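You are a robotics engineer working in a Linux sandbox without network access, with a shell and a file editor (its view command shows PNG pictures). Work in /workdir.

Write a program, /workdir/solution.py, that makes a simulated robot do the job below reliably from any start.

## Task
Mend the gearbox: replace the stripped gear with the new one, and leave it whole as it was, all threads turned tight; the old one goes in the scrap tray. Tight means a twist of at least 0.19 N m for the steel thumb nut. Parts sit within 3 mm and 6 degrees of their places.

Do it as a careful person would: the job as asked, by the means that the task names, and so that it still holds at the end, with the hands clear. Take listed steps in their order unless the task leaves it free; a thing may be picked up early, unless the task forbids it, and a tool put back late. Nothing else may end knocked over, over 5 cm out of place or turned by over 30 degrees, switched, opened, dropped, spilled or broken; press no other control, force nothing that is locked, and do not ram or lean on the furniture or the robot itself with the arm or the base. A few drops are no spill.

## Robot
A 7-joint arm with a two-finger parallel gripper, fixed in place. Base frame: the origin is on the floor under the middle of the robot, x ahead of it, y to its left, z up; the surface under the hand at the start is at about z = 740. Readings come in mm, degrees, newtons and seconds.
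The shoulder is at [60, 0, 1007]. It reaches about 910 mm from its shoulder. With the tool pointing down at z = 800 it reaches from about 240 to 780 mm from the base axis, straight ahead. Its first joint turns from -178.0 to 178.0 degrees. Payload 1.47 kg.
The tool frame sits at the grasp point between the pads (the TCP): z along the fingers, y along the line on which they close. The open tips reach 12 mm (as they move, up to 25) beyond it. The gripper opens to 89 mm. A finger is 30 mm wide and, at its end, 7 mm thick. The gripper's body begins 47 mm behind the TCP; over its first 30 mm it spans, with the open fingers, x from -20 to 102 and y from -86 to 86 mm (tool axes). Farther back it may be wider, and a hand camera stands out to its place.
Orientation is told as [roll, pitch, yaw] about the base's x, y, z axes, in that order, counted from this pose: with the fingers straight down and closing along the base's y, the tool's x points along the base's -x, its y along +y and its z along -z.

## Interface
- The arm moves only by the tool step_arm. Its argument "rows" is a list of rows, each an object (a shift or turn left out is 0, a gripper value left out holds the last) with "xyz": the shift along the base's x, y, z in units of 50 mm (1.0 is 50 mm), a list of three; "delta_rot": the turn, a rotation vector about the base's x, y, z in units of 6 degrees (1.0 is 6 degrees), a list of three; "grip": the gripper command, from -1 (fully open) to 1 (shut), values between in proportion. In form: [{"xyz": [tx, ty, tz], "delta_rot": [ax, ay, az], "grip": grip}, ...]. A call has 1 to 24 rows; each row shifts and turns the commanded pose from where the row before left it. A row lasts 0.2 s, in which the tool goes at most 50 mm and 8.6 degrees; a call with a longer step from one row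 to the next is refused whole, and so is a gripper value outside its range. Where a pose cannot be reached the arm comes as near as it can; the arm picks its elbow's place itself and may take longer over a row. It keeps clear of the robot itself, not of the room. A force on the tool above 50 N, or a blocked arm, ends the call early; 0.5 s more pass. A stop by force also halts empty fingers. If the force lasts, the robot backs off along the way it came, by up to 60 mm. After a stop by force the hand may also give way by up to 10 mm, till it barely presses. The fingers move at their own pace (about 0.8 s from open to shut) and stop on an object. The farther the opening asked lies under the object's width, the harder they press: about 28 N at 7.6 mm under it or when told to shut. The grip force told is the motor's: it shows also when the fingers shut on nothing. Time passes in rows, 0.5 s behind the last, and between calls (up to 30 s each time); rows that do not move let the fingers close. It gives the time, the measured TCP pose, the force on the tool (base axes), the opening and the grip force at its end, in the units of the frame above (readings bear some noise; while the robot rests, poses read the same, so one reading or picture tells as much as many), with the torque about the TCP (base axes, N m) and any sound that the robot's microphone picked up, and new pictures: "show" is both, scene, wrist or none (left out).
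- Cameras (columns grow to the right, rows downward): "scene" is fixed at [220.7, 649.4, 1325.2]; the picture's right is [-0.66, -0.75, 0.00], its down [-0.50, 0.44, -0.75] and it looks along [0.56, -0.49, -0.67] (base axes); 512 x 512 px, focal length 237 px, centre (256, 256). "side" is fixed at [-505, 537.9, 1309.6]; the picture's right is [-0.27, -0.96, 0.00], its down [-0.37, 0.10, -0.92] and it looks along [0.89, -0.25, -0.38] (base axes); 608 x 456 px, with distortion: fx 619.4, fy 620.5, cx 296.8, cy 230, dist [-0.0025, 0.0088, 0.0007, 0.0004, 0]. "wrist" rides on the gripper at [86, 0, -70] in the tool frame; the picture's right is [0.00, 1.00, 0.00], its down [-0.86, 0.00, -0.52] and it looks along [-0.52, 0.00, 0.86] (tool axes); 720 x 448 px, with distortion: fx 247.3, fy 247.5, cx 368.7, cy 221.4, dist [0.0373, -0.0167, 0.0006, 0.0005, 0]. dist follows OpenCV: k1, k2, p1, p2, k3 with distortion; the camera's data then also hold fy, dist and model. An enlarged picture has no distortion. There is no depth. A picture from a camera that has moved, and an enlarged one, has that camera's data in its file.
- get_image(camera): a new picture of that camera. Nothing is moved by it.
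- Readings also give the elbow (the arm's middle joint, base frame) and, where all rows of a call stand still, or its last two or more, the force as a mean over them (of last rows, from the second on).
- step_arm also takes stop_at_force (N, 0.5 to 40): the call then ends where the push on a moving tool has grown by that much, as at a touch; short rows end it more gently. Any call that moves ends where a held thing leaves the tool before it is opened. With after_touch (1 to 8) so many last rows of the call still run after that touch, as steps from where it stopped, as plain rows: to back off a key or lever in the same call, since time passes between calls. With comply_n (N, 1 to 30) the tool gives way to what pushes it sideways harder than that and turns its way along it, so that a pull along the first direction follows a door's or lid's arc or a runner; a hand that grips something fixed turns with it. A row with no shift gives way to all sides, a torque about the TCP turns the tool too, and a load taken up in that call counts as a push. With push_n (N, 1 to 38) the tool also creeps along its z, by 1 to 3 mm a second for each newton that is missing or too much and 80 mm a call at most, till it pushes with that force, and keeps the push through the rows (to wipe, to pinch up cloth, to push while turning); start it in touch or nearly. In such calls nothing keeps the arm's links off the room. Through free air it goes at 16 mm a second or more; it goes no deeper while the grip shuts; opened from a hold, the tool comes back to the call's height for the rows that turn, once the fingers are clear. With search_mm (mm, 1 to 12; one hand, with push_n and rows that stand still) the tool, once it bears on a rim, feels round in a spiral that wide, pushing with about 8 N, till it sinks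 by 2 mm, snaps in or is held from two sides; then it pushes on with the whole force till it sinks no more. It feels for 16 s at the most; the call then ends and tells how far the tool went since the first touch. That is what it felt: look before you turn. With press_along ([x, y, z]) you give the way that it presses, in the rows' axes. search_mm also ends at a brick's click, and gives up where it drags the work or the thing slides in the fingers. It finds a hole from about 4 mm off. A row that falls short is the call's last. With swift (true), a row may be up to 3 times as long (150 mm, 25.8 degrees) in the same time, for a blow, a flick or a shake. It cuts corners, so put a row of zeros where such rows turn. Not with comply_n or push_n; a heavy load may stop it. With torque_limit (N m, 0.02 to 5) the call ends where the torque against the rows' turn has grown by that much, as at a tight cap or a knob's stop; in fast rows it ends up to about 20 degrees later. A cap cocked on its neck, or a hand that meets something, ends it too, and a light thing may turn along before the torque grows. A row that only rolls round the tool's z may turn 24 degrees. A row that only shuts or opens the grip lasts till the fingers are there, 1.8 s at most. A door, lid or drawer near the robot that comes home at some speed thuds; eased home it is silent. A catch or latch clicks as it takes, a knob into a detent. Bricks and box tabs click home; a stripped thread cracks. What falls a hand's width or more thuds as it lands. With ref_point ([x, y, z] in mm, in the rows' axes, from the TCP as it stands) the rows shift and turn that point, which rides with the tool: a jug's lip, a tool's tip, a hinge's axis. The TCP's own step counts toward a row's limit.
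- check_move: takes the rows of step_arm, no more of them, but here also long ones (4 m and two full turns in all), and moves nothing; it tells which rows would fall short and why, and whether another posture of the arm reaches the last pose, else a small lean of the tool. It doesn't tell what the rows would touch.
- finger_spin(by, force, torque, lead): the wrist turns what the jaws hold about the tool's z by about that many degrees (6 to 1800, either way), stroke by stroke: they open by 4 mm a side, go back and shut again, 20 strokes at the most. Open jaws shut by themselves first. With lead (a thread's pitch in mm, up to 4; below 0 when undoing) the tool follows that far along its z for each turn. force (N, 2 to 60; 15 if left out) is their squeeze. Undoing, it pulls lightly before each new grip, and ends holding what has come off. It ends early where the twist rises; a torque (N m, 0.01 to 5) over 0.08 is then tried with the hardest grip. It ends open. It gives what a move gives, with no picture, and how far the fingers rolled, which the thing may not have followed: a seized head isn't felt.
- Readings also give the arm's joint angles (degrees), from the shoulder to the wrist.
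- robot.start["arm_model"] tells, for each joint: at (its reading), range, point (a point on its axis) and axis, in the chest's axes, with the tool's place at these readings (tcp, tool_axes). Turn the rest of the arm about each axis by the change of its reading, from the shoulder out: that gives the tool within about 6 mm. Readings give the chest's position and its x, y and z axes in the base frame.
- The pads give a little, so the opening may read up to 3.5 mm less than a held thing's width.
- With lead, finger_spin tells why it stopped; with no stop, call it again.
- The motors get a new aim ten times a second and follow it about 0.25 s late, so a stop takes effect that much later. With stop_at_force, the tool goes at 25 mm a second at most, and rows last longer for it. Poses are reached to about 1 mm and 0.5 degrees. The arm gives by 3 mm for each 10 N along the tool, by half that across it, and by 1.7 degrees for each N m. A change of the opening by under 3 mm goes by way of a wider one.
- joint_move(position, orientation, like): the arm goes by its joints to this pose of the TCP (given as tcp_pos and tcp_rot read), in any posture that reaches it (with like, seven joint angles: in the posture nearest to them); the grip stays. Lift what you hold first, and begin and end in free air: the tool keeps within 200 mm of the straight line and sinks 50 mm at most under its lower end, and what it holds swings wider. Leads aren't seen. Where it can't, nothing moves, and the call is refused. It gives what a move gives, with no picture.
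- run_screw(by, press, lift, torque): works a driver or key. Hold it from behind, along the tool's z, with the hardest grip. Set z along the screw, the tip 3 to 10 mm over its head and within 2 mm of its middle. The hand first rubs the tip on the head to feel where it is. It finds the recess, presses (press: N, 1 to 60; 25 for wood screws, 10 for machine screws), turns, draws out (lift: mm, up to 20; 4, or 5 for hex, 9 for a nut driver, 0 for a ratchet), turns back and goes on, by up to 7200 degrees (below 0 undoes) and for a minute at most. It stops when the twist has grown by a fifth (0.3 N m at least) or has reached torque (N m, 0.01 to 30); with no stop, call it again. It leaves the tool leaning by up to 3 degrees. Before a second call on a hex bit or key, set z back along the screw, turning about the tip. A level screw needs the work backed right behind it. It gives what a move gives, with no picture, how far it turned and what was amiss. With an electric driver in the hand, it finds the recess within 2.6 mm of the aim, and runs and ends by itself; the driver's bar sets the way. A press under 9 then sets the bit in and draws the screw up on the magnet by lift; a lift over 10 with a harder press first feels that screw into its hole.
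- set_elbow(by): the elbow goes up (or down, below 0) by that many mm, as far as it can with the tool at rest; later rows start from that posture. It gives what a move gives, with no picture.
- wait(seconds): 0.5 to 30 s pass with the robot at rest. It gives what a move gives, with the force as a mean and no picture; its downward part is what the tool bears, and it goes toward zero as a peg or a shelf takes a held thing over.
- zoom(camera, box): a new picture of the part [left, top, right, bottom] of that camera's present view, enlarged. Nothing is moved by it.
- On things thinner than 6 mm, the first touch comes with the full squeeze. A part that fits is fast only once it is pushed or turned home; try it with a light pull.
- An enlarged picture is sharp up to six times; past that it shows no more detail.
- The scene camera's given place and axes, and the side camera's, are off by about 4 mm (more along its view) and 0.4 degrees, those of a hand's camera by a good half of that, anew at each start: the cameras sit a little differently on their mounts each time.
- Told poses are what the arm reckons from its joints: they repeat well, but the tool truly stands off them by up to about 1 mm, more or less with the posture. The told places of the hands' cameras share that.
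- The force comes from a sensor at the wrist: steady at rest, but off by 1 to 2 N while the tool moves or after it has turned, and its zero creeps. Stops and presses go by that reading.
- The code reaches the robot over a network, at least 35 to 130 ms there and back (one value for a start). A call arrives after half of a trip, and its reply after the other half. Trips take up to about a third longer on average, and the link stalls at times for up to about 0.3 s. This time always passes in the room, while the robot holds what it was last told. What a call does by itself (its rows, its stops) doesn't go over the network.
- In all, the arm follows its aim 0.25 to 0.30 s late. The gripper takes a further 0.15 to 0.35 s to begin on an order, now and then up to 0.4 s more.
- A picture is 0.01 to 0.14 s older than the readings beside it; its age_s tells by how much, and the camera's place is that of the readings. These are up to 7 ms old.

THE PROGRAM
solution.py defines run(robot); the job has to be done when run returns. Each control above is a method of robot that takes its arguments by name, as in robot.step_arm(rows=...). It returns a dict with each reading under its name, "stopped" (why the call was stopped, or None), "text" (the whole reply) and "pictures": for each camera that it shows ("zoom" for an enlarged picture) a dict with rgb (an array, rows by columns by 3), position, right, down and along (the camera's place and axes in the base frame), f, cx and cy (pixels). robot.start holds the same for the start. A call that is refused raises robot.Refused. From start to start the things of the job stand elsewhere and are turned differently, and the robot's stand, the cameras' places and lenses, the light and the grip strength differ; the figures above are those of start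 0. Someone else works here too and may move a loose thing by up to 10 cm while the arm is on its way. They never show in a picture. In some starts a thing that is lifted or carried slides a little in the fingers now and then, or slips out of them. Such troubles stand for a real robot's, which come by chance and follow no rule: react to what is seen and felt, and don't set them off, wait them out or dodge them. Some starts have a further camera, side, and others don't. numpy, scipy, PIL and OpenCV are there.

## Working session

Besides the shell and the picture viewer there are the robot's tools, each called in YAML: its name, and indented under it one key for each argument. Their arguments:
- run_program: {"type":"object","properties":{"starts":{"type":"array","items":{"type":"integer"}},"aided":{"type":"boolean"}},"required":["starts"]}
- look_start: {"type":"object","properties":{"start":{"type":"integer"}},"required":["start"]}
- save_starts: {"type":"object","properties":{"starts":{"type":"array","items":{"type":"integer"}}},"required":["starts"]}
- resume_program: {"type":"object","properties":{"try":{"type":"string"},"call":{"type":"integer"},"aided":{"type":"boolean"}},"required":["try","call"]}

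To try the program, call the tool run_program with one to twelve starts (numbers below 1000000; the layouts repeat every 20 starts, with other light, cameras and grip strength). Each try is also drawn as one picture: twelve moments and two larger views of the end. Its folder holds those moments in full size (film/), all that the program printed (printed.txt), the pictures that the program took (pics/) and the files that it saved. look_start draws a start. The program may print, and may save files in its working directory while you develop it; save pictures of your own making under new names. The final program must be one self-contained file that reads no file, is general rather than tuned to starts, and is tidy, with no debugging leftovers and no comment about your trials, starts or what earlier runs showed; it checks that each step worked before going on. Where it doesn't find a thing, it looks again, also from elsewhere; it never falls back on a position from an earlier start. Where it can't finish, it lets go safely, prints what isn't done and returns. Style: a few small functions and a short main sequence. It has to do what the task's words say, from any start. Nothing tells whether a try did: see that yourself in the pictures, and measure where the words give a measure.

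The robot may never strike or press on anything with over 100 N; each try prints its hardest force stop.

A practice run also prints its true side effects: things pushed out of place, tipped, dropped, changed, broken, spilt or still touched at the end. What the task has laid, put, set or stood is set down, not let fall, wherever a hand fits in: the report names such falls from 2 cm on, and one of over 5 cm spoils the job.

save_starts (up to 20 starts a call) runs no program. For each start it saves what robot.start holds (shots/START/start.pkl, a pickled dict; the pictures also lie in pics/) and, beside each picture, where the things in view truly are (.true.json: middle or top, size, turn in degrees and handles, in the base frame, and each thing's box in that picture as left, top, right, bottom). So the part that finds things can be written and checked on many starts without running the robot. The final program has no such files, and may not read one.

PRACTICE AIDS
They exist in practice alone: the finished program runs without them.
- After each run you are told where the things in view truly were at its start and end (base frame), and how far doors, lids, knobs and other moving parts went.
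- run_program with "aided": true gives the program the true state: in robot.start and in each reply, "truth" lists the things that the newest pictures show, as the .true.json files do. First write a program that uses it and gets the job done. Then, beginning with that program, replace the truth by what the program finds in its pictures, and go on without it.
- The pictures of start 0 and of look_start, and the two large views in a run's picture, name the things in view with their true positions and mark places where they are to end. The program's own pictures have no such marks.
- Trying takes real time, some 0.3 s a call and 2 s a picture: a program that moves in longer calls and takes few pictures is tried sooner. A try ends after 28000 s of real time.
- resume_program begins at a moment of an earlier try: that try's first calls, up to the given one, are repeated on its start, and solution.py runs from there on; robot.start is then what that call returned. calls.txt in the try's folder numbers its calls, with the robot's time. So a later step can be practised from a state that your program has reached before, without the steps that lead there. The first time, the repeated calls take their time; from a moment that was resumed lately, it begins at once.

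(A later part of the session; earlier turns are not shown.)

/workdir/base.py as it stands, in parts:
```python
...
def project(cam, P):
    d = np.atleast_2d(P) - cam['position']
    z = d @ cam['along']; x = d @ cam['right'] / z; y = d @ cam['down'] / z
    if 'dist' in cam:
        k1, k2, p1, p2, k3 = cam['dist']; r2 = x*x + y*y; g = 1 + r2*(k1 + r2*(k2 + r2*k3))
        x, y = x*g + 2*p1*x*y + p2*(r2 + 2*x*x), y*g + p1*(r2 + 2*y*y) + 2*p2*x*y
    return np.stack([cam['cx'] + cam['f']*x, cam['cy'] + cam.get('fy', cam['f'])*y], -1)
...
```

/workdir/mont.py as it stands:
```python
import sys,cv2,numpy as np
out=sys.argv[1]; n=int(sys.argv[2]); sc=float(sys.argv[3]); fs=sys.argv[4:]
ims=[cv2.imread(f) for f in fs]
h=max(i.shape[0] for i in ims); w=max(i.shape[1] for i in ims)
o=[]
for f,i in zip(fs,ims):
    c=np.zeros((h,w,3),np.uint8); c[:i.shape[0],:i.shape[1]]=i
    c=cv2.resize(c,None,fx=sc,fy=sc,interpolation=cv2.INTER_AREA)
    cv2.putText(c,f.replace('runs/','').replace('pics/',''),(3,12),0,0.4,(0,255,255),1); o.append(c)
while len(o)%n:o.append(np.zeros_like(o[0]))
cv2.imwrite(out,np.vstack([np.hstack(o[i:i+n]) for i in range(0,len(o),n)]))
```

run_program:
  starts: [0,1,2,3,4,5,6,7,8,13,17,19]
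  aided: true

```text
start 0: the program ran to its end; ended at 44 s after 45 calls; force stops 0; side effects: none; picture: runs/005_start0/film.png
truly, at the start (base frame, mm): gearbox housing middle [564.0, 287.0, 784.0], turned -35.0 degrees; large gear middle [588.0, 263.0, 796.0], turned -35.0 degrees; new gear middle [734.0, 144.0, 759.0], turned 57.0 degrees; gear cover middle [561.0, 282.0, 815.0], turned -35.0 degrees; steel thumb nut middle [504.0, 322.0, 817.0], turned -35.0 degrees; steel thumb nut middle [617.0, 242.0, 817.0], turned -35.0 degrees; scrap top [426.0, 409.0, 755.0], turned 98.0 degrees; scrap tray middle [426.0, 409.0, 765.0], turned 98.0 degrees; brown work mat middle [527.0, 286.0, 745.0], turned -45.0 degrees
truly, at the end (base frame, mm): gearbox housing middle [564.0, 287.0, 784.0], turned -35.0 degrees; large gear middle [588.0, 263.0, 796.0], turned -35.0 degrees; new gear middle [734.0, 144.0, 759.0], turned 57.0 degrees; gear cover middle [561.0, 282.0, 815.0], turned -35.0 degrees; steel thumb nut middle [504.0, 322.0, 817.0], turned -35.0 degrees; steel thumb nut middle [617.0, 242.0, 817.0], turned -35.0 degrees; scrap top [426.0, 409.0, 755.0], turned 98.0 degrees; brown work mat middle [527.0, 286.0, 745.0], turned -45.0 degrees; folded blue t-shirt middle [988.0, 100.0, 771.0], turned -44.0 degrees; folded blue t-shirt middle [991.0, 110.0, 750.0], turned -46.0 degrees; gearbox leaflet middle [807.0, 469.0, 873.0], turned -34.0 degrees; scrap tray middle [426.0, 409.0, 765.0], turned 98.0 degrees; teal t-shirt middle [1163.0, 262.0, 779.0], its own corners (two of the hem, then the upper outer ends) [[1101.0, 287.0, 745.0], [1171.0, 284.0, 745.0], [1230.0, 178.0, 745.0], [1151.0, 217.0, 745.0]], the middle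 of its top edge [1161.0, 238.0, 823.0], 17% lying open
posture t 2.0 [560.0, 282.7, 1040.8] [-0.2, 0.1, -15.7] F [0.1, 0.0, -0.6] M [0.03, 0.0, 0.0] w 88.9 0.1 q [24, 20, 8, 79, -3, 81, -133]  
rolled t 8.7 [561.3, 281.8, 1040.1] [-0.1, 0.0, 74.3] F [0.5, -0.1, -1.6] M [0.19, 0.0, -0.01] w 88.9 0.0 q [49, 21, -25, 79, 9, 81, 130]  
rolled t 15.9 [560.3, 282.1, 879.9] [0.0, -0.1, -15.4] F [0.3, 0.2, -0.3] M [0.01, 0.01, 0.0] w 88.9 0.0 q [12, 26, 20, 99, -11, 57, -128]  
gear t 18.4 [735.0, 143.2, 880.0] [0.2, 0.3, -48.1] F [0.2, 0.2, -0.9] M [0.09, -0.02, -0.01] w 88.9 0.1 q [7, 52, 10, 54, -8, 74, -117]  
{'name': 'new gear', 'centre': [734.0, 144.0, 759.0], 'size': [43.0, 43.0, 17.0], 'yaw': 57.0, 'tilt': 0, 'foot_top_z': [751.0, 768.0]}
{'name': 'new gear', 'centre': [734.0, 144.0, 759.0], 'size': [43.0, 43.0, 17.0], 'yaw': 57.0, 'tilt': 0, 'foot_top_z': [751.0, 768.0]}
gear t 20.8 [732.9, 144.0, 814.9] [-0.1, 0.1, -48.1] F [0.2, 0.0, -0.9] M [0.12, -0.02, 0.0] w 88.9 0.1 q [6, 55, 10, 60, -9, 66, -116]  
[733.5, 733.5, 734.2, 734.3, 735.0, 735.0, 734.2, 734.2, 733.6]
[144.0, 144.0, 145.1, 145.2, 145.2, 145.2, 145.2, 145.2, 143.8]
[815.1, 815.0, 815.0, 816.2, 816.1, 816.1, 816.1, 815.1, 815.3]

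start 1: the program ran to its end; ended at 19 s after 18 calls; force stops 0; side effects: none; picture: runs/005_start1/film.png
truly, at the start (base frame, mm): gearbox housing middle [312.0, 323.0, 784.0], turned -62.0 degrees; brass pinion middle [287.0, 359.0, 796.0], turned -62.0 degrees; large gear middle [322.0, 291.0, 796.0], turned -62.0 degrees; new gear middle [366.0, 466.0, 759.0], turned 53.0 degrees; gear cover middle [307.0, 320.0, 815.0], turned -62.0 degrees; steel thumb nut middle [275.0, 381.0, 817.0], turned -62.0 degrees; steel thumb nut middle [339.0, 259.0, 817.0], turned -62.0 degrees; stripped gear middle [303.0, 330.0, 796.0], turned -62.0 degrees; scrap top [455.0, 425.0, 752.0], turned -117.0 degrees; brown work mat middle [349.0, 328.0, 745.0], turned -45.0 degrees
truly, at the end (base frame, mm): gearbox housing middle [312.0, 323.0, 784.0], turned -62.0 degrees; brass pinion middle [287.0, 359.0, 796.0], turned -62.0 degrees; large gear middle [322.0, 291.0, 796.0], turned -62.0 degrees; new gear middle [366.0, 466.0, 759.0], turned 53.0 degrees; gear cover middle [307.0, 320.0, 815.0], turned -62.0 degrees; steel thumb nut middle [275.0, 381.0, 817.0], turned -62.0 degrees; steel thumb nut middle [339.0, 259.0, 817.0], turned -62.0 degrees; stripped gear middle [303.0, 330.0, 796.0], turned -62.0 degrees; scrap top [455.0, 425.0, 752.0], turned -117.0 degrees; scrap tray middle [456.0, 426.0, 762.0], turned -117.0 degrees; brown work mat middle [349.0, 328.0, 745.0], turned -45.0 degrees; gearbox leaflet middle [642.0, 528.0, 873.0], turned -46.0 degrees; red t-shirt middle [170.0, 802.0, 779.0], its own corners (two of the hem, then the upper outer ends) [[231.0, 778.0, 745.0], [162.0, 780.0, 745.0], [103.0, 886.0, 745.0],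 [182.0, 847.0, 745.0]], the middle of its top edge [172.0, 826.0, 823.0], 17% lying open; white basket middle [148.0, 806.0, 770.0], turned -45.0 degrees
posture t 1.9 [307.6, 319.5, 1039.5] [0.1, 0.0, 7.2] F [0.1, 0.0, -0.4] M [0.0, 0.03, 0.01] w 88.8 0.1 q [52, -14, 0, 120, 0, 74, -135]  
rolled t 7.6 [306.9, 319.8, 1040.0] [-0.1, -0.1, 97.3] F [-1.4, 0.4, 1.1] M [-0.06, -0.23, 0.0] w 88.8 0.1 q [18, -17, 30, 120, 9, 75, 127]  
rolled t 14.6 [306.8, 320.5, 879.9] [0.1, -0.1, 7.4] F [0.4, 0.0, -0.3] M [0.0, 0.05, 0.0] w 88.8 0.1 q [34, -6, 19, 138, 2, 47, -137]  
gear t 16.3 [366.3, 465.7, 880.3] [-0.2, 0.1, -3.3] F [0.2, 0.0, 0.2] M [0.0, 0.03, 0.01] w 88.8 0.1 q [41, 22, 17, 103, -8, 56, -115]  
{'name': 'new gear', 'centre': [366.0, 466.0, 759.0], 'size': [43.0, 43.0, 17.0], 'yaw': 53.0, 'tilt': 0, 'foot_top_z': [751.0, 768.0]}
{'name': 'new gear', 'centre': [366.0, 466.0, 759.0], 'size': [43.0, 43.0, 17.0], 'yaw': 53.0, 'tilt': 0, 'foot_top_z': [751.0, 768.0]}
gear t 18.6 [365.4, 466.0, 814.5] [-0.2, 0.1, -3.3] F [0.0, 0.0, -0.3] M [0.01, 0.0, 0.0] w 88.8 0.1 q [42, 28, 17, 106, -11, 47, -113]

start 2: the program ran to its end; ended at 22 s after 18 calls; force stops 0; side effects: none; picture: runs/005_start2/film.png
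truly, at the start (base frame, mm): gearbox housing middle [527.0, 205.0, 784.0], turned -57.0 degrees; brass pinion middle [498.0, 239.0, 796.0], turned -57.0 degrees; large gear middle [540.0, 174.0, 796.0], turned -57.0 degrees; new gear middle [585.0, 329.0, 748.0], turned 112.0 degrees; gear cover middle [522.0, 202.0, 815.0], turned -57.0 degrees; steel thumb nut middle [484.0, 260.0, 817.0], turned -57.0 degrees; steel thumb nut middle [560.0, 144.0, 817.0], turned -57.0 degrees; stripped gear middle [517.0, 212.0, 796.0], turned -57.0 degrees; scrap top [396.0, 358.0, 755.0], turned -37.0 degrees; brown work mat middle [525.0, 189.0, 745.0], turned -37.0 degrees
truly, at the end (base frame, mm): gearbox housing middle [527.0, 205.0, 784.0], turned -57.0 degrees; brass pinion middle [498.0, 239.0, 796.0], turned -57.0 degrees; large gear middle [540.0, 174.0, 796.0], turned -57.0 degrees; new gear middle [585.0, 329.0, 748.0], turned 112.0 degrees; gear cover middle [522.0, 202.0, 815.0], turned -57.0 degrees; steel thumb nut middle [484.0, 260.0, 817.0], turned -57.0 degrees; steel thumb nut middle [560.0, 144.0, 817.0], turned -57.0 degrees; stripped gear middle [517.0, 212.0, 796.0], turned -57.0 degrees; scrap top [396.0, 358.0, 755.0], turned -37.0 degrees; brown work mat middle [525.0, 189.0, 745.0], turned -37.0 degrees; gearbox leaflet middle [666.0, 503.0, 873.0], turned -51.0 degrees; scrap tray middle [396.0, 358.0, 765.0], turned -37.0 degrees; red t-shirt middle [312.0, 660.0, 779.0], its own corners (two of the hem, then the upper outer ends) [[373.0, 636.0, 745.0], [304.0, 638.0, 745.0], [245.0, 744.0, 745.0], [323.0, 706.0, 745.0]], the middle of its top edge [314.0, 685.0, 823.0], 17% lying open
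posture t 5.9 [521.9, 202.1, 1039.7] [0.1, 0.1, -21.3] F [0.3, -0.4, 0.2] M [0.07, 0.02, 0.01] w 88.8 0.1 q [17, 5, 7, 99, 0, 76, -135]  
rolled t 11.4 [521.8, 202.0, 1039.9] [0.0, 0.0, 68.4] F [1.3, -1.5, 1.0] M [0.21, 0.17, 0.04] w 88.8 0.1 q [24, 5, -1, 99, 0, 76, 135]  
rolled t 17.9 [522.5, 201.9, 880.5] [0.1, 0.1, -21.3] F [0.3, -0.6, 0.4] M [0.08, 0.03, 0.01] w 88.8 0.1 q [1, 13, 24, 117, -7, 51, -130]  
gear t 19.6 [584.4, 329.1, 879.2] [0.0, -0.3, -27.9] F [0.1, -0.9, 0.2] M [0.13, 0.01, 0.01] w 88.8 0.1 q [16, 35, 22, 85, -14, 62, -111]  
{'name': 'new gear', 'centre': [585.0, 329.0, 748.0], 'size': [43.0, 43.0, 17.0], 'yaw': 112.0, 'tilt': 0, 'foot_top_z': [740.0, 757.0]}
{'name': 'new gear', 'centre': [585.0, 329.0, 748.0], 'size': [43.0, 43.0, 17.0], 'yaw': 112.0, 'tilt': 0, 'foot_top_z': [740.0, 757.0]}
gear t 21.8 [585.3, 328.3, 814.3] [0.0, -0.3, -27.9] F [0.2, -0.6, 0.5] M [0.08, 0.03, 0.02] w 88.8 0.1 q [16, 40, 21, 88, -17, 54, -110]

start 3: the program ran to its end; ended at 20 s after 18 calls; force stops 0; side effects: none; picture: runs/005_start3/film.png
truly, at the start (base frame, mm): gearbox housing middle [447.0, 269.0, 784.0], turned -73.0 degrees; brass pinion middle [429.0, 310.0, 796.0], turned -73.0 degrees; large gear middle [451.0, 236.0, 796.0], turned -73.0 degrees; new gear middle [530.0, 138.0, 759.0], turned 15.0 degrees; gear cover middle [442.0, 267.0, 815.0], turned -73.0 degrees; steel thumb nut middle [422.0, 334.0, 817.0], turned -73.0 degrees; steel thumb nut middle [462.0, 201.0, 817.0], turned -73.0 degrees; stripped gear middle [439.0, 279.0, 796.0], turned -73.0 degrees; scrap top [351.0, 432.0, 755.0], turned -46.0 degrees; scrap tray middle [351.0, 432.0, 765.0], turned -46.0 degrees; brown work mat middle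 [453.0, 246.0, 745.0], turned -46.0 degrees
truly, at the end (base frame, mm): gearbox housing middle [447.0, 269.0, 784.0], turned -73.0 degrees; brass pinion middle [429.0, 310.0, 796.0], turned -73.0 degrees; large gear middle [451.0, 236.0, 796.0], turned -73.0 degrees; new gear middle [530.0, 138.0, 759.0], turned 15.0 degrees; gear cover middle [442.0, 267.0, 815.0], turned -73.0 degrees; steel thumb nut middle [422.0, 334.0, 817.0], turned -73.0 degrees; steel thumb nut middle [462.0, 201.0, 817.0], turned -73.0 degrees; stripped gear middle [439.0, 279.0, 796.0], turned -73.0 degrees; scrap top [351.0, 432.0, 755.0], turned -46.0 degrees; brown work mat middle [453.0, 246.0, 745.0], turned -46.0 degrees; gearbox leaflet middle [684.0, 448.0, 873.0], turned -62.0 degrees; scrap tray middle [351.0, 432.0, 765.0], turned -46.0 degrees; folded blue t-shirt middle [953.0, 65.0, 771.0], turned -44.0 degrees; folded blue t-shirt middle [956.0, 74.0, 750.0], turned -46.0 degrees
posture t 2.1 [441.1, 267.5, 1040.2] [0.1, 0.1, -9.9] F [0.3, 0.1, 0.2] M [-0.01, 0.05, 0.0] w 88.8 0.0 q [36, -3, -1, 108, 0, 75, -135]  
rolled t 8.6 [441.5, 266.8, 1040.1] [0.0, 0.0, 79.9] F [0.3, 0.3, 0.3] M [-0.03, 0.05, -0.01] w 88.8 0.1 q [28, -3, 7, 108, 0, 75, 135]  
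rolled t 15.7 [442.7, 266.8, 879.9] [0.2, 0.1, -9.8] F [0.0, 0.0, 0.3] M [0.01, 0.01, 0.01] w 88.8 0.1 q [13, 6, 22, 125, -3, 49, -133]  
gear t 17.6 [530.1, 137.6, 880.4] [-0.2, -0.1, -43.8] F [-0.1, -0.2, 0.7] M [0.04, 0.01, 0.01] w 88.8 0.1 q [5, 10, 12, 120, -3, 50, -118]  
{'name': 'new gear', 'centre': [530.0, 138.0, 759.0], 'size': [43.0, 43.0, 17.0], 'yaw': 15.0, 'tilt': 0, 'foot_top_z': [751.0, 768.0]}
{'name': 'new gear', 'centre': [530.0, 138.0, 759.0], 'size': [43.0, 43.0, 17.0], 'yaw': 15.0, 'tilt': 0, 'foot_top_z': [751.0, 768.0]}
gear t 20.0 [529.5, 137.4, 814.9] [-0.3, -0.1, -43.7] F [0.3, 0.0, 0.5] M [0.01, 0.03, 0.0] w 88.8 0.0 q [8, 17, 8, 123, -4, 41, -117]

start 4: the program ran to its end; ended at 19 s after 18 calls; force stops 0; side effects: none; picture: runs/005_start4/film.png
truly, at the start (base frame, mm): gearbox housing middle [439.0, 194.0, 784.0], turned -38.0 degrees; brass pinion middle [400.0, 216.0, 796.0], turned -38.0 degrees; large gear middle [461.0, 169.0, 796.0], turned -38.0 degrees; new gear middle [622.0, 276.0, 755.0], turned -48.0 degrees; gear cover middle [435.0, 189.0, 815.0], turned -38.0 degrees; steel thumb nut middle [381.0, 232.0, 817.0], turned -38.0 degrees; steel thumb nut middle [489.0, 146.0, 817.0], turned -38.0 degrees; stripped gear middle [427.0, 197.0, 796.0], turned -38.0 degrees; scrap top [484.0, 364.0, 755.0], turned -96.0 degrees; red t-shirt middle [241.0, 731.0, 779.0], its own corners (two of the hem, then the upper outer ends) [[302.0, 707.0, 745.0], [233.0, 709.0, 745.0], [174.0, 815.0, 745.0], [252.0, 777.0, 745.0]], the middle of its top edge [243.0, 755.0, 823.0], 17% lying open; white basket middle [219.0, 735.0, 770.0], turned -45.0 degrees; scrap tray middle [484.0, 364.0, 765.0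], turned -96.0 degrees; brown work mat middle [437.0, 254.0, 745.0], turned -42.0 degrees
truly, at the end (base frame, mm): gearbox housing middle [439.0, 194.0, 784.0], turned -38.0 degrees; brass pinion middle [400.0, 216.0, 796.0], turned -38.0 degrees; large gear middle [461.0, 169.0, 796.0], turned -38.0 degrees; new gear middle [622.0, 276.0, 755.0], turned -48.0 degrees; gear cover middle [435.0, 189.0, 815.0], turned -38.0 degrees; steel thumb nut middle [381.0, 232.0, 817.0], turned -38.0 degrees; steel thumb nut middle [489.0, 146.0, 817.0], turned -38.0 degrees; stripped gear middle [427.0, 197.0, 796.0], turned -38.0 degrees; scrap top [484.0, 364.0, 755.0], turned -96.0 degrees; scrap tray middle [484.0, 364.0, 765.0], turned -96.0 degrees; brown work mat middle [437.0, 254.0, 745.0], turned -42.0 degrees; gearbox leaflet middle [661.0, 507.0, 873.0], turned -44.0 degrees; folded blue t-shirt middle [885.0, 74.0, 750.0], turned -46.0 degrees; folded blue t-shirt middle [882.0, 65.0, 771.0], turned -44.0 degrees; green keycap middle [675.0, 279.0, 417.0], turned -45.0 degrees; purple keycap middle [714.0, 240.0, 417.0], turned -45.0 degrees
posture t 1.9 [435.0, 188.6, 1040.1] [0.2, -0.1, -18.5] F [0.0, 0.3, -0.1] M [-0.05, 0.0, 0.0] w 88.8 0.0 q [28, -12, -2, 117, 0, 74, -135]  
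rolled t 7.6 [434.8, 189.0, 1039.9] [0.1, -0.2, 71.6] F [-0.1, 0.0, 0.1] M [0.0, -0.02, 0.0] w 88.8 0.2 q [4, -12, 21, 117, 5, 74, 131]  
rolled t 14.2 [434.9, 189.1, 880.1] [0.0, 0.1, -18.3] F [0.0, 0.0, -0.2] M [-0.01, 0.0, 0.0] w 88.8 0.0 q [12, -3, 15, 135, 1, 47, -136]  
gear t 16.3 [622.1, 275.8, 879.6] [-0.2, 0.0, -33.7] F [0.2, 0.1, 0.0] M [-0.01, 0.03, 0.0] w 88.8 0.1 q [17, 36, 12, 82, -8, 63, -116]  
{'name': 'new gear', 'centre': [622.0, 276.0, 755.0], 'size': [43.0, 43.0, 17.0], 'yaw': -48.0, 'tilt': 17, 'foot_top_z': [739.0, 770.0]}
{'name': 'new gear', 'centre': [622.0, 276.0, 755.0], 'size': [43.0, 43.0, 17.0], 'yaw': -48.0, 'tilt': 17, 'foot_top_z': [739.0, 770.0]}
gear t 18.6 [622.3, 276.1, 814.5] [-0.2, 0.0, -33.7] F [-0.2, 0.1, 0.0] M [0.0, -0.04, 0.0] w 88.8 0.0 q [17, 40, 12, 86, -9, 55, -115]

start 5: the program ran to its end; ended at 19 s after 18 calls; force stops 0; side effects: none; picture: runs/005_start5/film.png
truly, at the start (base frame, mm): gearbox housing middle [412.0, 373.0, 784.0], turned -50.0 degrees; brass pinion middle [379.0, 403.0, 796.0], turned -50.0 degrees; large gear middle [429.0, 344.0, 796.0], turned -50.0 degrees; new gear middle [590.0, 308.0, 759.0], turned -11.0 degrees; gear cover middle [408.0, 370.0, 815.0], turned -50.0 degrees; steel thumb nut middle [363.0, 422.0, 817.0], turned -50.0 degrees; steel thumb nut middle [452.0, 317.0, 817.0], turned -50.0 degrees; stripped gear middle [401.0, 379.0, 796.0], turned -50.0 degrees; scrap top [430.0, 549.0, 755.0], turned -8.0 degrees
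truly, at the end (base frame, mm): gearbox housing middle [412.0, 373.0, 784.0], turned -50.0 degrees; brass pinion middle [379.0, 403.0, 796.0], turned -50.0 degrees; large gear middle [429.0, 344.0, 796.0], turned -50.0 degrees; new gear middle [590.0, 308.0, 759.0], turned -11.0 degrees; gear cover middle [408.0, 370.0, 815.0], turned -50.0 degrees; steel thumb nut middle [363.0, 422.0, 817.0], turned -50.0 degrees; steel thumb nut middle [452.0, 317.0, 817.0], turned -50.0 degrees; stripped gear middle [401.0, 379.0, 796.0], turned -50.0 degrees; scrap top [430.0, 549.0, 755.0], turned -8.0 degrees; brown work mat middle [449.0, 393.0, 745.0], turned -37.0 degrees; scrap tray middle [430.0, 549.0, 765.0], turned -8.0 degrees; folded blue t-shirt middle [882.0, 206.0, 771.0], turned -44.0 degrees; folded blue t-shirt middle [885.0, 216.0, 750.0], turned -46.0 degrees; gearbox leaflet middle [641.0, 639.0, 873.0], turned -34.0 degrees
posture t 1.8 [409.7, 369.2, 1039.8] [-0.1, 0.1, 1.6] F [-0.1, -0.1, 0.0] M [0.01, -0.03, 0.0] w 88.8 0.0 q [46, 6, 0, 98, 0, 76, -135]  
rolled t 7.5 [407.8, 369.7, 1039.7] [0.1, 0.0, 91.7] F [0.0, 0.3, 0.1] M [-0.05, 0.0, 0.0] w 88.8 0.0 q [51, 6, -5, 98, 1, 76, 135]  
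rolled t 14.3 [407.6, 370.3, 880.3] [0.1, 0.1, 1.9] F [0.1, 0.0, -0.2] M [0.01, 0.02, -0.01] w 88.8 0.1 q [28, 14, 19, 116, -6, 52, -131]  
gear t 16.2 [591.0, 307.4, 879.7] [-0.2, 0.1, -29.9] F [0.0, 0.0, 0.0] M [0.0, -0.01, 0.01] w 88.8 0.0 q [23, 33, 10, 87, -6, 61, -116]  
{'name': 'new gear', 'centre': [590.0, 308.0, 759.0], 'size': [43.0, 43.0, 17.0], 'yaw': -11.0, 'tilt': 0, 'foot_top_z': [751.0, 768.0]}
{'name': 'new gear', 'centre': [590.0, 308.0, 759.0], 'size': [43.0, 43.0, 17.0], 'yaw': -11.0, 'tilt': 0, 'foot_top_z': [751.0, 768.0]}
gear t 18.6 [589.6, 308.1, 815.7] [-0.2, 0.1, -29.8] F [0.2, 0.0, -0.3] M [0.01, 0.02, -0.01] w 88.8 0.0 q [23, 37, 10, 90, -7, 53, -116]

start 6: the program ran to its end; ended at 19 s after 18 calls; force stops 0; side effects: none; picture: runs/005_start6/film.png
truly, at the start (base frame, mm): gearbox housing middle [473.0, 355.0, 784.0], turned -102.0 degrees; brass pinion middle [476.0, 399.0, 796.0], turned -102.0 degrees; large gear middle [460.0, 324.0, 796.0], turned -102.0 degrees; new gear middle [564.0, 531.0, 748.0], turned 42.0 degrees; gear cover middle [467.0, 356.0, 815.0], turned -102.0 degrees; steel thumb nut middle [481.0, 423.0, 817.0], turned -102.0 degrees; steel thumb nut middle [453.0, 288.0, 817.0], turned -102.0 degrees; stripped gear middle [471.0, 367.0, 796.0], turned -102.0 degrees; scrap top [406.0, 528.0, 755.0], turned 102.0 degrees; scrap tray middle [406.0, 528.0, 765.0], turned 102.0 degrees; brown work mat middle [459.0, 377.0, 745.0], turned -48.0 degrees
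truly, at the end (base frame, mm): gearbox housing middle [473.0, 355.0, 784.0], turned -102.0 degrees; brass pinion middle [476.0, 399.0, 796.0], turned -102.0 degrees; large gear middle [460.0, 324.0, 796.0], turned -102.0 degrees; new gear middle [564.0, 531.0, 748.0], turned 42.0 degrees; gear cover middle [467.0, 356.0, 815.0], turned -102.0 degrees; steel thumb nut middle [481.0, 423.0, 817.0], turned -102.0 degrees; steel thumb nut middle [453.0, 288.0, 817.0], turned -102.0 degrees; stripped gear middle [471.0, 367.0, 796.0], turned -102.0 degrees; scrap top [406.0, 528.0, 755.0], turned 102.0 degrees; scrap tray middle [406.0, 528.0, 765.0], turned 102.0 degrees; gearbox leaflet middle [677.0, 672.0, 873.0], turned -56.0 degrees; brown work mat middle [459.0, 377.0, 745.0], turned -48.0 degrees; red t-shirt middle [312.0, 873.0, 779.0], its own corners (two of the hem, then the upper outer ends) [[373.0, 848.0, 745.0], [304.0, 851.0, 745.0], [245.0, 957.0, 745.0], [323.0, 918.0, 745.0]], the middle of its top edge [314.0, 897.0, 823.0], 17% lying open
posture t 1.6 [467.8, 354.9, 1039.6] [-0.1, 0.0, -3.9] F [0.1, 0.2, 0.2] M [-0.03, 0.02, 0.0] w 88.8 0.1 q [36, 12, 6, 90, -1, 78, -134]  
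rolled t 7.3 [466.6, 356.2, 1040.0] [-0.2, -0.2, 86.0] F [0.0, -0.9, 1.3] M [0.14, -0.01, -0.01] w 88.8 0.1 q [51, 12, -11, 90, 2, 78, 134]  
rolled t 14.2 [467.3, 356.2, 880.0] [0.0, -0.2, -3.7] F [0.2, 0.2, 0.2] M [-0.04, 0.03, 0.0] w 88.8 0.0 q [21, 20, 23, 108, -10, 54, -128]  
gear t 16.9 [555.3, 514.8, 879.6] [0.2, 0.1, -12.5] F [0.2, 0.3, 0.1] M [-0.04, 0.02, 0.0] w 88.8 0.2 q [43, 69, 13, 24, -12, 88, -119]  
{'name': 'new gear', 'centre': [564.0, 531.0, 748.0], 'size': [43.0, 43.0, 17.0], 'yaw': 42.0, 'tilt': 0, 'foot_top_z': [740.0, 757.0]}
{'name': 'new gear', 'centre': [564.0, 531.0, 748.0], 'size': [43.0, 43.0, 17.0], 'yaw': 42.0, 'tilt': 0, 'foot_top_z': [740.0, 757.0]}
gear t 19.3 [556.0, 518.8, 859.1] [0.2, 0.1, -13.0] F [-0.1, 0.0, 0.0] M [0.0, -0.02, 0.0] w 88.8 0.2 q [44, 71, 12, 24, -12, 86, -118]

start 7: the program ran to its end; ended at 18 s after 18 calls; force stops 0; side effects: none; picture: runs/005_start7/film.png
truly, at the start (base frame, mm): gearbox housing middle [396.0, 304.0, 784.0], turned -47.0 degrees; brass pinion middle [362.0, 332.0, 796.0], turned -47.0 degrees; large gear middle [414.0, 276.0, 796.0], turned -47.0 degrees; new gear middle [552.0, 258.0, 758.0], turned 3.0 degrees; gear cover middle [392.0, 300.0, 815.0], turned -47.0 degrees; steel thumb nut middle [345.0, 351.0, 817.0], turned -47.0 degrees; steel thumb nut middle [439.0, 250.0, 817.0], turned -47.0 degrees; stripped gear middle [385.0, 309.0, 796.0], turned -47.0 degrees; scrap top [266.0, 429.0, 755.0], turned -43.0 degrees; brown work mat middle [378.0, 248.0, 745.0], turned -43.0 degrees; gearbox leaflet middle [652.0, 436.0, 873.0], turned -53.0 degrees
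truly, at the end (base frame, mm): gearbox housing middle [396.0, 304.0, 784.0], turned -47.0 degrees; brass pinion middle [362.0, 332.0, 796.0], turned -47.0 degrees; large gear middle [414.0, 276.0, 796.0], turned -47.0 degrees; new gear middle [552.0, 258.0, 758.0], turned 3.0 degrees; gear cover middle [392.0, 300.0, 815.0], turned -47.0 degrees; steel thumb nut middle [345.0, 351.0, 817.0], turned -47.0 degrees; steel thumb nut middle [439.0, 250.0, 817.0], turned -47.0 degrees; stripped gear middle [385.0, 309.0, 796.0], turned -47.0 degrees; scrap top [266.0, 429.0, 755.0], turned -43.0 degrees; brown work mat middle [378.0, 248.0, 745.0], turned -43.0 degrees; gearbox leaflet middle [652.0, 436.0, 873.0], turned -53.0 degrees; scrap tray middle [266.0, 429.0, 765.0], turned -43.0 degrees; folded blue t-shirt middle [885.0, 74.0, 750.0], turned -46.0 degrees; folded blue t-shirt middle [882.0, 65.0, 771.0], turned -44.0 degrees
posture t 1.5 [391.9, 300.3, 1039.7] [-0.4, -0.2, -3.1] F [-0.2, 0.2, 0.1] M [-0.02, -0.02, 0.0] w 88.7 0.1 q [42, -6, 0, 112, 0, 75, -134]  
rolled t 7.2 [392.1, 299.4, 1039.9] [-0.1, 0.1, 87.0] F [-0.1, 0.5, 0.2] M [-0.18, 0.06, -0.08] w 88.7 0.0 q [27, -6, 15, 112, 2, 74, 134]  
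rolled t 13.9 [391.9, 301.2, 880.5] [0.0, 0.1, -2.9] F [-0.1, -0.1, -0.1] M [0.02, -0.02, -0.01] w 88.7 0.2 q [20, 3, 23, 129, -1, 48, -134]  
gear t 15.8 [551.8, 257.3, 878.9] [-0.2, 0.0, -32.4] F [-0.3, 0.1, 0.2] M [-0.05, -0.01, -0.03] w 88.7 0.1 q [18, 22, 11, 104, -5, 55, -117]  
{'name': 'new gear', 'centre': [552.0, 258.0, 758.0], 'size': [43.0, 43.0, 17.0], 'yaw': 3.0, 'tilt': 30, 'foot_top_z': [736.0, 781.0]}
{'name': 'new gear', 'centre': [552.0, 258.0, 758.0], 'size': [43.0, 43.0, 17.0], 'yaw': 3.0, 'tilt': 30, 'foot_top_z': [736.0, 781.0]}
gear t 18.1 [551.4, 257.8, 814.3] [-0.1, 0.0, -32.3] F [-0.2, -0.3, 0.1] M [0.01, 0.01, -0.04] w 88.7 0.0 q [18, 27, 10, 107, -7, 46, -115]

start 8: the program ran to its end; ended at 21 s after 18 calls; force stops 0; side effects: none; picture: runs/005_start8/film.png
truly, at the start (base frame, mm): gearbox housing middle [416.0, 411.0, 784.0], turned -34.0 degrees; brass pinion middle [376.0, 431.0, 796.0], turned -34.0 degrees; large gear middle [440.0, 388.0, 796.0], turned -34.0 degrees; new gear middle [614.0, 276.0, 759.0], turned 9.0 degrees; gear cover middle [412.0, 406.0, 815.0], turned -34.0 degrees; steel thumb nut middle [355.0, 445.0, 817.0], turned -34.0 degrees; steel thumb nut middle [470.0, 368.0, 817.0], turned -34.0 degrees; stripped gear middle [403.0, 414.0, 796.0], turned -34.0 degrees; scrap top [392.0, 604.0, 754.0], turned 133.0 degrees; brown work mat middle [396.0, 424.0, 745.0], turned -43.0 degrees; scrap tray middle [393.0, 606.0, 763.0], turned 133.0 degrees
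truly, at the end (base frame, mm): gearbox housing middle [416.0, 411.0, 784.0], turned -34.0 degrees; brass pinion middle [376.0, 431.0, 796.0], turned -34.0 degrees; large gear middle [440.0, 388.0, 796.0], turned -34.0 degrees; new gear middle [614.0, 276.0, 759.0], turned 9.0 degrees; gear cover middle [412.0, 406.0, 815.0], turned -34.0 degrees; steel thumb nut middle [355.0, 445.0, 817.0], turned -34.0 degrees; steel thumb nut middle [470.0, 368.0, 817.0], turned -34.0 degrees; stripped gear middle [403.0, 414.0, 796.0], turned -34.0 degrees; scrap top [392.0, 604.0, 754.0], turned 133.0 degrees; brown work mat middle [396.0, 424.0, 745.0], turned -43.0 degrees; folded blue t-shirt middle [882.0, 206.0, 771.0], turned -44.0 degrees; folded blue t-shirt middle [885.0, 216.0, 750.0], turned -46.0 degrees; gearbox leaflet middle [693.0, 594.0, 873.0], turned -34.0 degrees; scrap tray middle [393.0, 606.0, 763.0], turned 133.0 degrees
posture t 2.2 [411.2, 405.8, 1039.6] [0.2, -0.1, 3.9] F [0.0, 0.0, -0.7] M [0.0, 0.01, 0.0] w 88.7 0.0 q [47, 11, 2, 91, 0, 77, -134]  
rolled t 9.0 [411.6, 406.0, 1040.1] [0.0, -0.2, 94.1] F [1.8, -0.4, 3.8] M [0.07, 0.3, -0.02] w 88.7 0.1 q [65, 12, -18, 91, 4, 78, 132]  
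rolled t 16.4 [412.3, 406.0, 879.8] [0.1, -0.2, 4.0] F [-0.1, -0.1, -0.3] M [0.02, -0.02, -0.01] w 88.7 0.1 q [32, 19, 18, 109, -7, 53, -130]  
gear t 18.6 [614.7, 275.5, 880.2] [-0.1, 0.4, -33.4] F [0.9, -0.4, 1.3] M [0.07, 0.14, -0.01] w 88.7 0.0 q [22, 34, 5, 85, -3, 62, -118]  
{'name': 'new gear', 'centre': [614.0, 276.0, 759.0], 'size': [43.0, 43.0, 17.0], 'yaw': 9.0, 'tilt': 0, 'foot_top_z': [751.0, 768.0]}
{'name': 'new gear', 'centre': [614.0, 276.0, 759.0], 'size': [43.0, 43.0, 17.0], 'yaw': 9.0, 'tilt': 0, 'foot_top_z': [751.0, 768.0]}
gear t 21.1 [614.0, 276.3, 814.7] [-0.1, 0.3, -33.3] F [0.6, -0.2, 1.5] M [0.04, 0.09, -0.01] w 88.7 0.0 q [22, 39, 6, 88, -4, 54, -118]

start 13: the program ran to its end; ended at 17 s after 18 calls; force stops 0; side effects: none; picture: runs/005_start13/film.png
truly, at the start (base frame, mm): gearbox housing middle [451.0, 347.0, 784.0], turned -64.0 degrees; brass pinion middle [427.0, 384.0, 796.0], turned -64.0 degrees; large gear middle [460.0, 315.0, 796.0], turned -64.0 degrees; new gear middle [600.0, 278.0, 759.0], turned -124.0 degrees; gear cover middle [446.0, 344.0, 815.0], turned -64.0 degrees; steel thumb nut middle [416.0, 407.0, 817.0], turned -64.0 degrees; steel thumb nut middle [476.0, 282.0, 817.0], turned -64.0 degrees; stripped gear middle [442.0, 355.0, 796.0], turned -64.0 degrees; scrap top [544.0, 476.0, 752.0], turned 17.0 degrees; brown work mat middle [475.0, 336.0, 745.0], turned -45.0 degrees; scrap tray middle [545.0, 477.0, 762.0], turned 17.0 degrees
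truly, at the end (base frame, mm): gearbox housing middle [451.0, 347.0, 784.0], turned -64.0 degrees; brass pinion middle [427.0, 384.0, 796.0], turned -64.0 degrees; large gear middle [460.0, 315.0, 796.0], turned -64.0 degrees; new gear middle [600.0, 278.0, 759.0], turned -124.0 degrees; gear cover middle [446.0, 344.0, 815.0], turned -64.0 degrees; steel thumb nut middle [416.0, 407.0, 817.0], turned -64.0 degrees; steel thumb nut middle [476.0, 282.0, 817.0], turned -64.0 degrees; stripped gear middle [442.0, 355.0, 796.0], turned -64.0 degrees; scrap top [544.0, 476.0, 752.0], turned 17.0 degrees; brown work mat middle [475.0, 336.0, 745.0], turned -45.0 degrees; scrap tray middle [545.0, 477.0, 762.0], turned 17.0 degrees; gearbox leaflet middle [693.0, 618.0, 873.0], turned -54.0 degrees; folded blue t-shirt middle [956.0, 145.0, 750.0], turned -46.0 degrees; folded blue t-shirt middle [953.0, 136.0, 771.0], turned -44.0 degrees
posture t 0.9 [446.3, 344.0, 1040.2] [0.0, 0.0, -3.0] F [0.0, -0.3, 0.1] M [0.05, -0.02, -0.01] w 88.7 0.1 q [39, 7, 3, 96, 0, 77, -135]  
rolled t 6.6 [446.0, 343.5, 1039.7] [0.0, -0.2, 86.6] F [-1.1, -1.7, 0.8] M [0.26, -0.17, 0.0] w 88.7 0.0 q [48, 7, -6, 96, 1, 76, 134]  
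rolled t 13.1 [446.5, 344.2, 880.2] [0.2, 0.0, -3.3] F [0.1, -0.1, 0.1] M [0.02, 0.02, 0.0] w 88.7 0.0 q [19, 16, 24, 114, -8, 52, -129]  
gear t 15.0 [599.7, 278.1, 880.0] [-0.1, 0.2, -32.6] F [-0.3, -0.8, 0.7] M [0.12, -0.05, 0.0] w 88.7 0.1 q [16, 32, 15, 89, -9, 61, -115]  
{'name': 'new gear', 'centre': [600.0, 278.0, 759.0], 'size': [43.0, 43.0, 17.0], 'yaw': -124.0, 'tilt': 0, 'foot_top_z': [751.0, 768.0]}
{'name': 'new gear', 'centre': [600.0, 278.0, 759.0], 'size': [43.0, 43.0, 17.0], 'yaw': -124.0, 'tilt': 0, 'foot_top_z': [751.0, 768.0]}
gear t 17.2 [599.4, 278.5, 815.2] [-0.2, 0.1, -32.5] F [-0.3, -0.6, 0.4] M [0.1, -0.06, 0.0] w 88.7 0.1 q [16, 37, 14, 92, -11, 53, -114]

start 17: the program ran to its end; ended at 20 s after 18 calls; force stops 0; side effects: none; picture: runs/005_start17/film.png
truly, at the start (base frame, mm): gearbox housing middle [355.0, 327.0, 784.0], turned -82.0 degrees; brass pinion middle [343.0, 370.0, 796.0], turned -82.0 degrees; large gear middle [353.0, 294.0, 796.0], turned -82.0 degrees; new gear middle [476.0, 250.0, 759.0], turned 29.0 degrees; gear cover middle [349.0, 327.0, 815.0], turned -82.0 degrees; steel thumb nut middle [340.0, 395.0, 817.0], turned -82.0 degrees; steel thumb nut middle [358.0, 258.0, 817.0], turned -82.0 degrees; stripped gear middle [348.0, 338.0, 796.0], turned -82.0 degrees; scrap top [245.0, 479.0, 755.0], turned -37.0 degrees; brown work mat middle [377.0, 313.0, 745.0], turned -37.0 degrees; scrap tray middle [245.0, 479.0, 765.0], turned -37.0 degrees
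truly, at the end (base frame, mm): gearbox housing middle [355.0, 327.0, 784.0], turned -82.0 degrees; brass pinion middle [343.0, 370.0, 796.0], turned -82.0 degrees; large gear middle [353.0, 294.0, 796.0], turned -82.0 degrees; new gear middle [476.0, 250.0, 759.0], turned 29.0 degrees; gear cover middle [349.0, 327.0, 815.0], turned -82.0 degrees; steel thumb nut middle [340.0, 395.0, 817.0], turned -82.0 degrees; steel thumb nut middle [358.0, 258.0, 817.0], turned -82.0 degrees; stripped gear middle [348.0, 338.0, 796.0], turned -82.0 degrees; scrap top [245.0, 479.0, 755.0], turned -37.0 degrees; brown work mat middle [377.0, 313.0, 745.0], turned -37.0 degrees; gearbox leaflet middle [612.0, 541.0, 873.0], turned -52.0 degrees; scrap tray middle [245.0, 479.0, 765.0], turned -37.0 degrees; folded blue t-shirt middle [850.0, 110.0, 750.0], turned -46.0 degrees; folded blue t-shirt middle [847.0, 100.0, 771.0], turned -44.0 degrees
posture t 1.4 [349.0, 327.5, 1040.0] [-0.2, -0.1, 3.3] F [0.1, 0.1, -0.1] M [-0.02, 0.0, 0.0] w 88.9 0.1 q [48, -8, 0, 114, 0, 74, -135]  
rolled t 7.5 [349.4, 326.5, 1039.9] [-0.1, -0.2, 93.3] F [0.0, -0.1, 0.5] M [0.14, 0.09, 0.06] w 88.9 0.1 q [28, -9, 19, 114, 3, 74, 133]  
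rolled t 14.8 [348.3, 327.7, 880.2] [0.0, 0.0, 3.6] F [0.0, -0.2, 0.3] M [0.02, 0.01, -0.01] w 88.9 0.0 q [26, 0, 23, 132, 0, 48, -135]  
gear t 16.8 [476.4, 249.6, 879.8] [-0.1, 0.1, -29.0] F [0.1, 0.0, 0.6] M [0.06, 0.05, 0.02] w 88.9 0.2 q [18, 9, 14, 121, -3, 50, -118]  
{'name': 'new gear', 'centre': [476.0, 250.0, 759.0], 'size': [43.0, 43.0, 17.0], 'yaw': 29.0, 'tilt': 0, 'foot_top_z': [751.0, 768.0]}
{'name': 'new gear', 'centre': [476.0, 250.0, 759.0], 'size': [43.0, 43.0, 17.0], 'yaw': 29.0, 'tilt': 0, 'foot_top_z': [751.0, 768.0]}
gear t 19.3 [475.5, 250.2, 815.7] [-0.1, 0.1, -29.0] F [0.1, 0.3, 0.4] M [0.0, 0.04, 0.02] w 88.9 0.1 q [22, 16, 10, 124, -4, 40, -117]

start 19: the program ran to its end; ended at 23 s after 18 calls; force stops 0; side effects: none; picture: runs/005_start19/film.png
truly, at the start (base frame, mm): gearbox housing middle [475.0, 315.0, 784.0], turned -40.0 degrees; brass pinion middle [437.0, 338.0, 796.0], turned -40.0 degrees; large gear middle [496.0, 289.0, 796.0], turned -40.0 degrees; new gear middle [632.0, 197.0, 759.0], turned -46.0 degrees; gear cover middle [471.0, 310.0, 815.0], turned -40.0 degrees; steel thumb nut middle [418.0, 354.0, 817.0], turned -40.0 degrees; steel thumb nut middle [524.0, 266.0, 817.0], turned -40.0 degrees; stripped gear middle [463.0, 318.0, 796.0], turned -40.0 degrees; scrap top [326.0, 435.0, 755.0], turned -41.0 degrees; brown work mat middle [445.0, 260.0, 745.0], turned -41.0 degrees
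truly, at the end (base frame, mm): gearbox housing middle [475.0, 315.0, 784.0], turned -40.0 degrees; brass pinion middle [437.0, 338.0, 796.0], turned -40.0 degrees; large gear middle [496.0, 289.0, 796.0], turned -40.0 degrees; new gear middle [632.0, 197.0, 759.0], turned -46.0 degrees; gear cover middle [471.0, 310.0, 815.0], turned -40.0 degrees; steel thumb nut middle [418.0, 354.0, 817.0], turned -40.0 degrees; steel thumb nut middle [524.0, 266.0, 817.0], turned -40.0 degrees; stripped gear middle [463.0, 318.0, 796.0], turned -40.0 degrees; scrap top [326.0, 435.0, 755.0], turned -41.0 degrees; brown work mat middle [445.0, 260.0, 745.0], turned -41.0 degrees; gearbox leaflet middle [682.0, 453.0, 873.0], turned -32.0 degrees; folded blue t-shirt middle [917.0, 100.0, 771.0], turned -44.0 degrees; folded blue t-shirt middle [920.0, 110.0, 750.0], turned -46.0 degrees; scrap tray middle [326.0, 435.0, 765.0], turned -41.0 degrees
posture t 6.6 [470.7, 310.3, 1040.1] [0.0, 0.1, -8.0] F [0.5, 0.2, -0.4] M [-0.03, 0.06, -0.01] w 88.8 0.0 q [30, 7, 8, 96, -1, 77, -134]  
rolled t 12.3 [471.0, 310.3, 1039.5] [-0.1, 0.0, 82.1] F [2.6, 2.2, -1.3] M [-0.32, 0.37, -0.03] w 88.8 0.2 q [39, 7, -2, 97, 0, 76, 135]  
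rolled t 18.9 [470.8, 309.3, 880.8] [0.3, 0.0, -7.8] F [0.5, 0.5, 0.0] M [-0.08, 0.07, -0.01] w 88.8 0.1 q [14, 15, 25, 114, -8, 52, -130]  
gear t 20.8 [632.3, 196.4, 879.0] [-0.6, -0.1, -41.2] F [1.6, 1.3, -0.9] M [-0.19, 0.23, -0.02] w 88.8 0.1 q [10, 31, 11, 89, -7, 61, -116]  
{'name': 'new gear', 'centre': [632.0, 197.0, 759.0], 'size': [43.0, 43.0, 17.0], 'yaw': -46.0, 'tilt': 0, 'foot_top_z': [751.0, 768.0]}
{'name': 'new gear', 'centre': [632.0, 197.0, 759.0], 'size': [43.0, 43.0, 17.0], 'yaw': -46.0, 'tilt': 0, 'foot_top_z': [751.0, 768.0]}
gear t 23.3 [631.8, 197.5, 815.2] [-0.6, -0.1, -41.2] F [1.4, 1.5, -0.9] M [-0.22, 0.21, -0.02] w 88.8 0.0 q [10, 36, 11, 92, -8, 52, -114]
```

```bash
cd /workdir; ls runs; for d in $(ls -d runs/* | tail -12 | head -3); do cat $d/printed.txt | cut -c1-170; done
```

```text
002_start9
003_start9
004_start9
005_start0
005_start1
005_start13
005_start17
005_start19
005_start2
005_start3
005_start4
005_start5
005_start6
005_start7
005_start8
posture t 2.0 [560.0, 282.7, 1040.8] [-0.2, 0.1, -15.7] F [0.1, 0.0, -0.6] M [0.03, 0.0, 0.0] w 88.9 0.1 q [24, 20, 8, 79, -3, 81, -133]  
rolled t 8.7 [561.3, 281.8, 1040.1] [-0.1, 0.0, 74.3] F [0.5, -0.1, -1.6] M [0.19, 0.0, -0.01] w 88.9 0.0 q [49, 21, -25, 79, 9, 81, 130]  
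rolled t 15.9 [560.3, 282.1, 879.9] [0.0, -0.1, -15.4] F [0.3, 0.2, -0.3] M [0.01, 0.01, 0.0] w 88.9 0.0 q [12, 26, 20, 99, -11, 57, -128]  
gear t 18.4 [735.0, 143.2, 880.0] [0.2, 0.3, -48.1] F [0.2, 0.2, -0.9] M [0.09, -0.02, -0.01] w 88.9 0.1 q [7, 52, 10, 54, -8, 74, -117]  
{'name': 'new gear', 'centre': [734.0, 144.0, 759.0], 'size': [43.0, 43.0, 17.0], 'yaw': 57.0, 'tilt': 0, 'foot_top_z': [751.0, 768.0]}
{'name': 'new gear', 'centre': [734.0, 144.0, 759.0], 'size': [43.0, 43.0, 17.0], 'yaw': 57.0, 'tilt': 0, 'foot_top_z': [751.0, 768.0]}
gear t 20.8 [732.9, 144.0, 814.9] [-0.1, 0.1, -48.1] F [0.2, 0.0, -0.9] M [0.12, -0.02, 0.0] w 88.9 0.1 q [6, 55, 10, 60, -9, 66, -116]  
[733.5, 733.5, 734.2, 734.3, 735.0, 735.0, 734.2, 734.2, 733.6]
[144.0, 144.0, 145.1, 145.2, 145.2, 145.2, 145.2, 145.2, 143.8]
[815.1, 815.0, 815.0, 816.2, 816.1, 816.1, 816.1, 815.1, 815.3]
posture t 1.9 [307.6, 319.5, 1039.5] [0.1, 0.0, 7.2] F [0.1, 0.0, -0.4] M [0.0, 0.03, 0.01] w 88.8 0.1 q [52, -14, 0, 120, 0, 74, -135]  
rolled t 7.6 [306.9, 319.8, 1040.0] [-0.1, -0.1, 97.3] F [-1.4, 0.4, 1.1] M [-0.06, -0.23, 0.0] w 88.8 0.1 q [18, -17, 30, 120, 9, 75, 127]  
rolled t 14.6 [306.8, 320.5, 879.9] [0.1, -0.1, 7.4] F [0.4, 0.0, -0.3] M [0.0, 0.05, 0.0] w 88.8 0.1 q [34, -6, 19, 138, 2, 47, -137]  
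gear t 16.3 [366.3, 465.7, 880.3] [-0.2, 0.1, -3.3] F [0.2, 0.0, 0.2] M [0.0, 0.03, 0.01] w 88.8 0.1 q [41, 22, 17, 103, -8, 56, -115]  
{'name': 'new gear', 'centre': [366.0, 466.0, 759.0], 'size': [43.0, 43.0, 17.0], 'yaw': 53.0, 'tilt': 0, 'foot_top_z': [751.0, 768.0]}
{'name': 'new gear', 'centre': [366.0, 466.0, 759.0], 'size': [43.0, 43.0, 17.0], 'yaw': 53.0, 'tilt': 0, 'foot_top_z': [751.0, 768.0]}
gear t 18.6 [365.4, 466.0, 814.5] [-0.2, 0.1, -3.3] F [0.0, 0.0, -0.3] M [0.01, 0.0, 0.0] w 88.8 0.1 q [42, 28, 17, 106, -11, 47, -113]  
posture t 0.9 [446.3, 344.0, 1040.2] [0.0, 0.0, -3.0] F [0.0, -0.3, 0.1] M [0.05, -0.02, -0.01] w 88.7 0.1 q [39, 7, 3, 96, 0, 77, -135]  
rolled t 6.6 [446.0, 343.5, 1039.7] [0.0, -0.2, 86.6] F [-1.1, -1.7, 0.8] M [0.26, -0.17, 0.0] w 88.7 0.0 q [48, 7, -6, 96, 1, 76, 134]  
rolled t 13.1 [446.5, 344.2, 880.2] [0.2, 0.0, -3.3] F [0.1, -0.1, 0.1] M [0.02, 0.02, 0.0] w 88.7 0.0 q [19, 16, 24, 114, -8, 52, -129]  
gear t 15.0 [599.7, 278.1, 880.0] [-0.1, 0.2, -32.6] F [-0.3, -0.8, 0.7] M [0.12, -0.05, 0.0] w 88.7 0.1 q [16, 32, 15, 89, -9, 61, -115]  
{'name': 'new gear', 'centre': [600.0, 278.0, 759.0], 'size': [43.0, 43.0, 17.0], 'yaw': -124.0, 'tilt': 0, 'foot_top_z': [751.0, 768.0]}
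{'name': 'new gear', 'centre': [600.0, 278.0, 759.0], 'size': [43.0, 43.0, 17.0], 'yaw': -124.0, 'tilt': 0, 'foot_top_z': [751.0, 768.0]}
gear t 17.2 [599.4, 278.5, 815.2] [-0.2, 0.1, -32.5] F [-0.3, -0.6, 0.4] M [0.1, -0.06, 0.0] w 88.7 0.1 q [16, 37, 14, 92, -11, 53, -114]  
```

```bash
cd /workdir; cat > t1.py <<'E'
from base import *
import pickle
rows=[]
for s in [1,4,7]:
    d=pickle.load(open(f'runs/005_start{s}/data.pkl','rb'))
    c=d['truth']['gear cover']['centre']
    g=np.arange(-400,400,2.); X,Y=np.meshgrid(g+c[0],g+c[1],indexing='ij')
    P=np.stack([X,Y,0*X+751],-1).reshape(-1,3)
    o=[]
    for st,cam in d['over']:
        uv=project(cam,P).reshape(400,400,2).astype(np.float32)
        o.append(cv2.remap(cam['rgb'],uv[...,0],uv[...,1],cv2.INTER_LINEAR))
    rows.append(np.hstack(o))
cv2.imwrite('my/m.png',np.vstack(rows)[...,::-1])
E
python3 t1.py; ls runs/005_start7/pics | grep png | tr '\n' ' '; python3 mont.py my/m2.png 3 0.7 $(ls runs/005_start7/pics/*zoom.png) $(ls runs/005_start4/pics/*zoom.png | tail -3)
```

```text
000_scene.png 000_side.png 000_wrist.png 002_wrist.png 003_wrist.png 004_wrist.png 006_wrist.png 008_zoom.png 010_zoom.png 013_zoom.png 015_zoom.png 019_zoom.png 021_zoom.png 
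```

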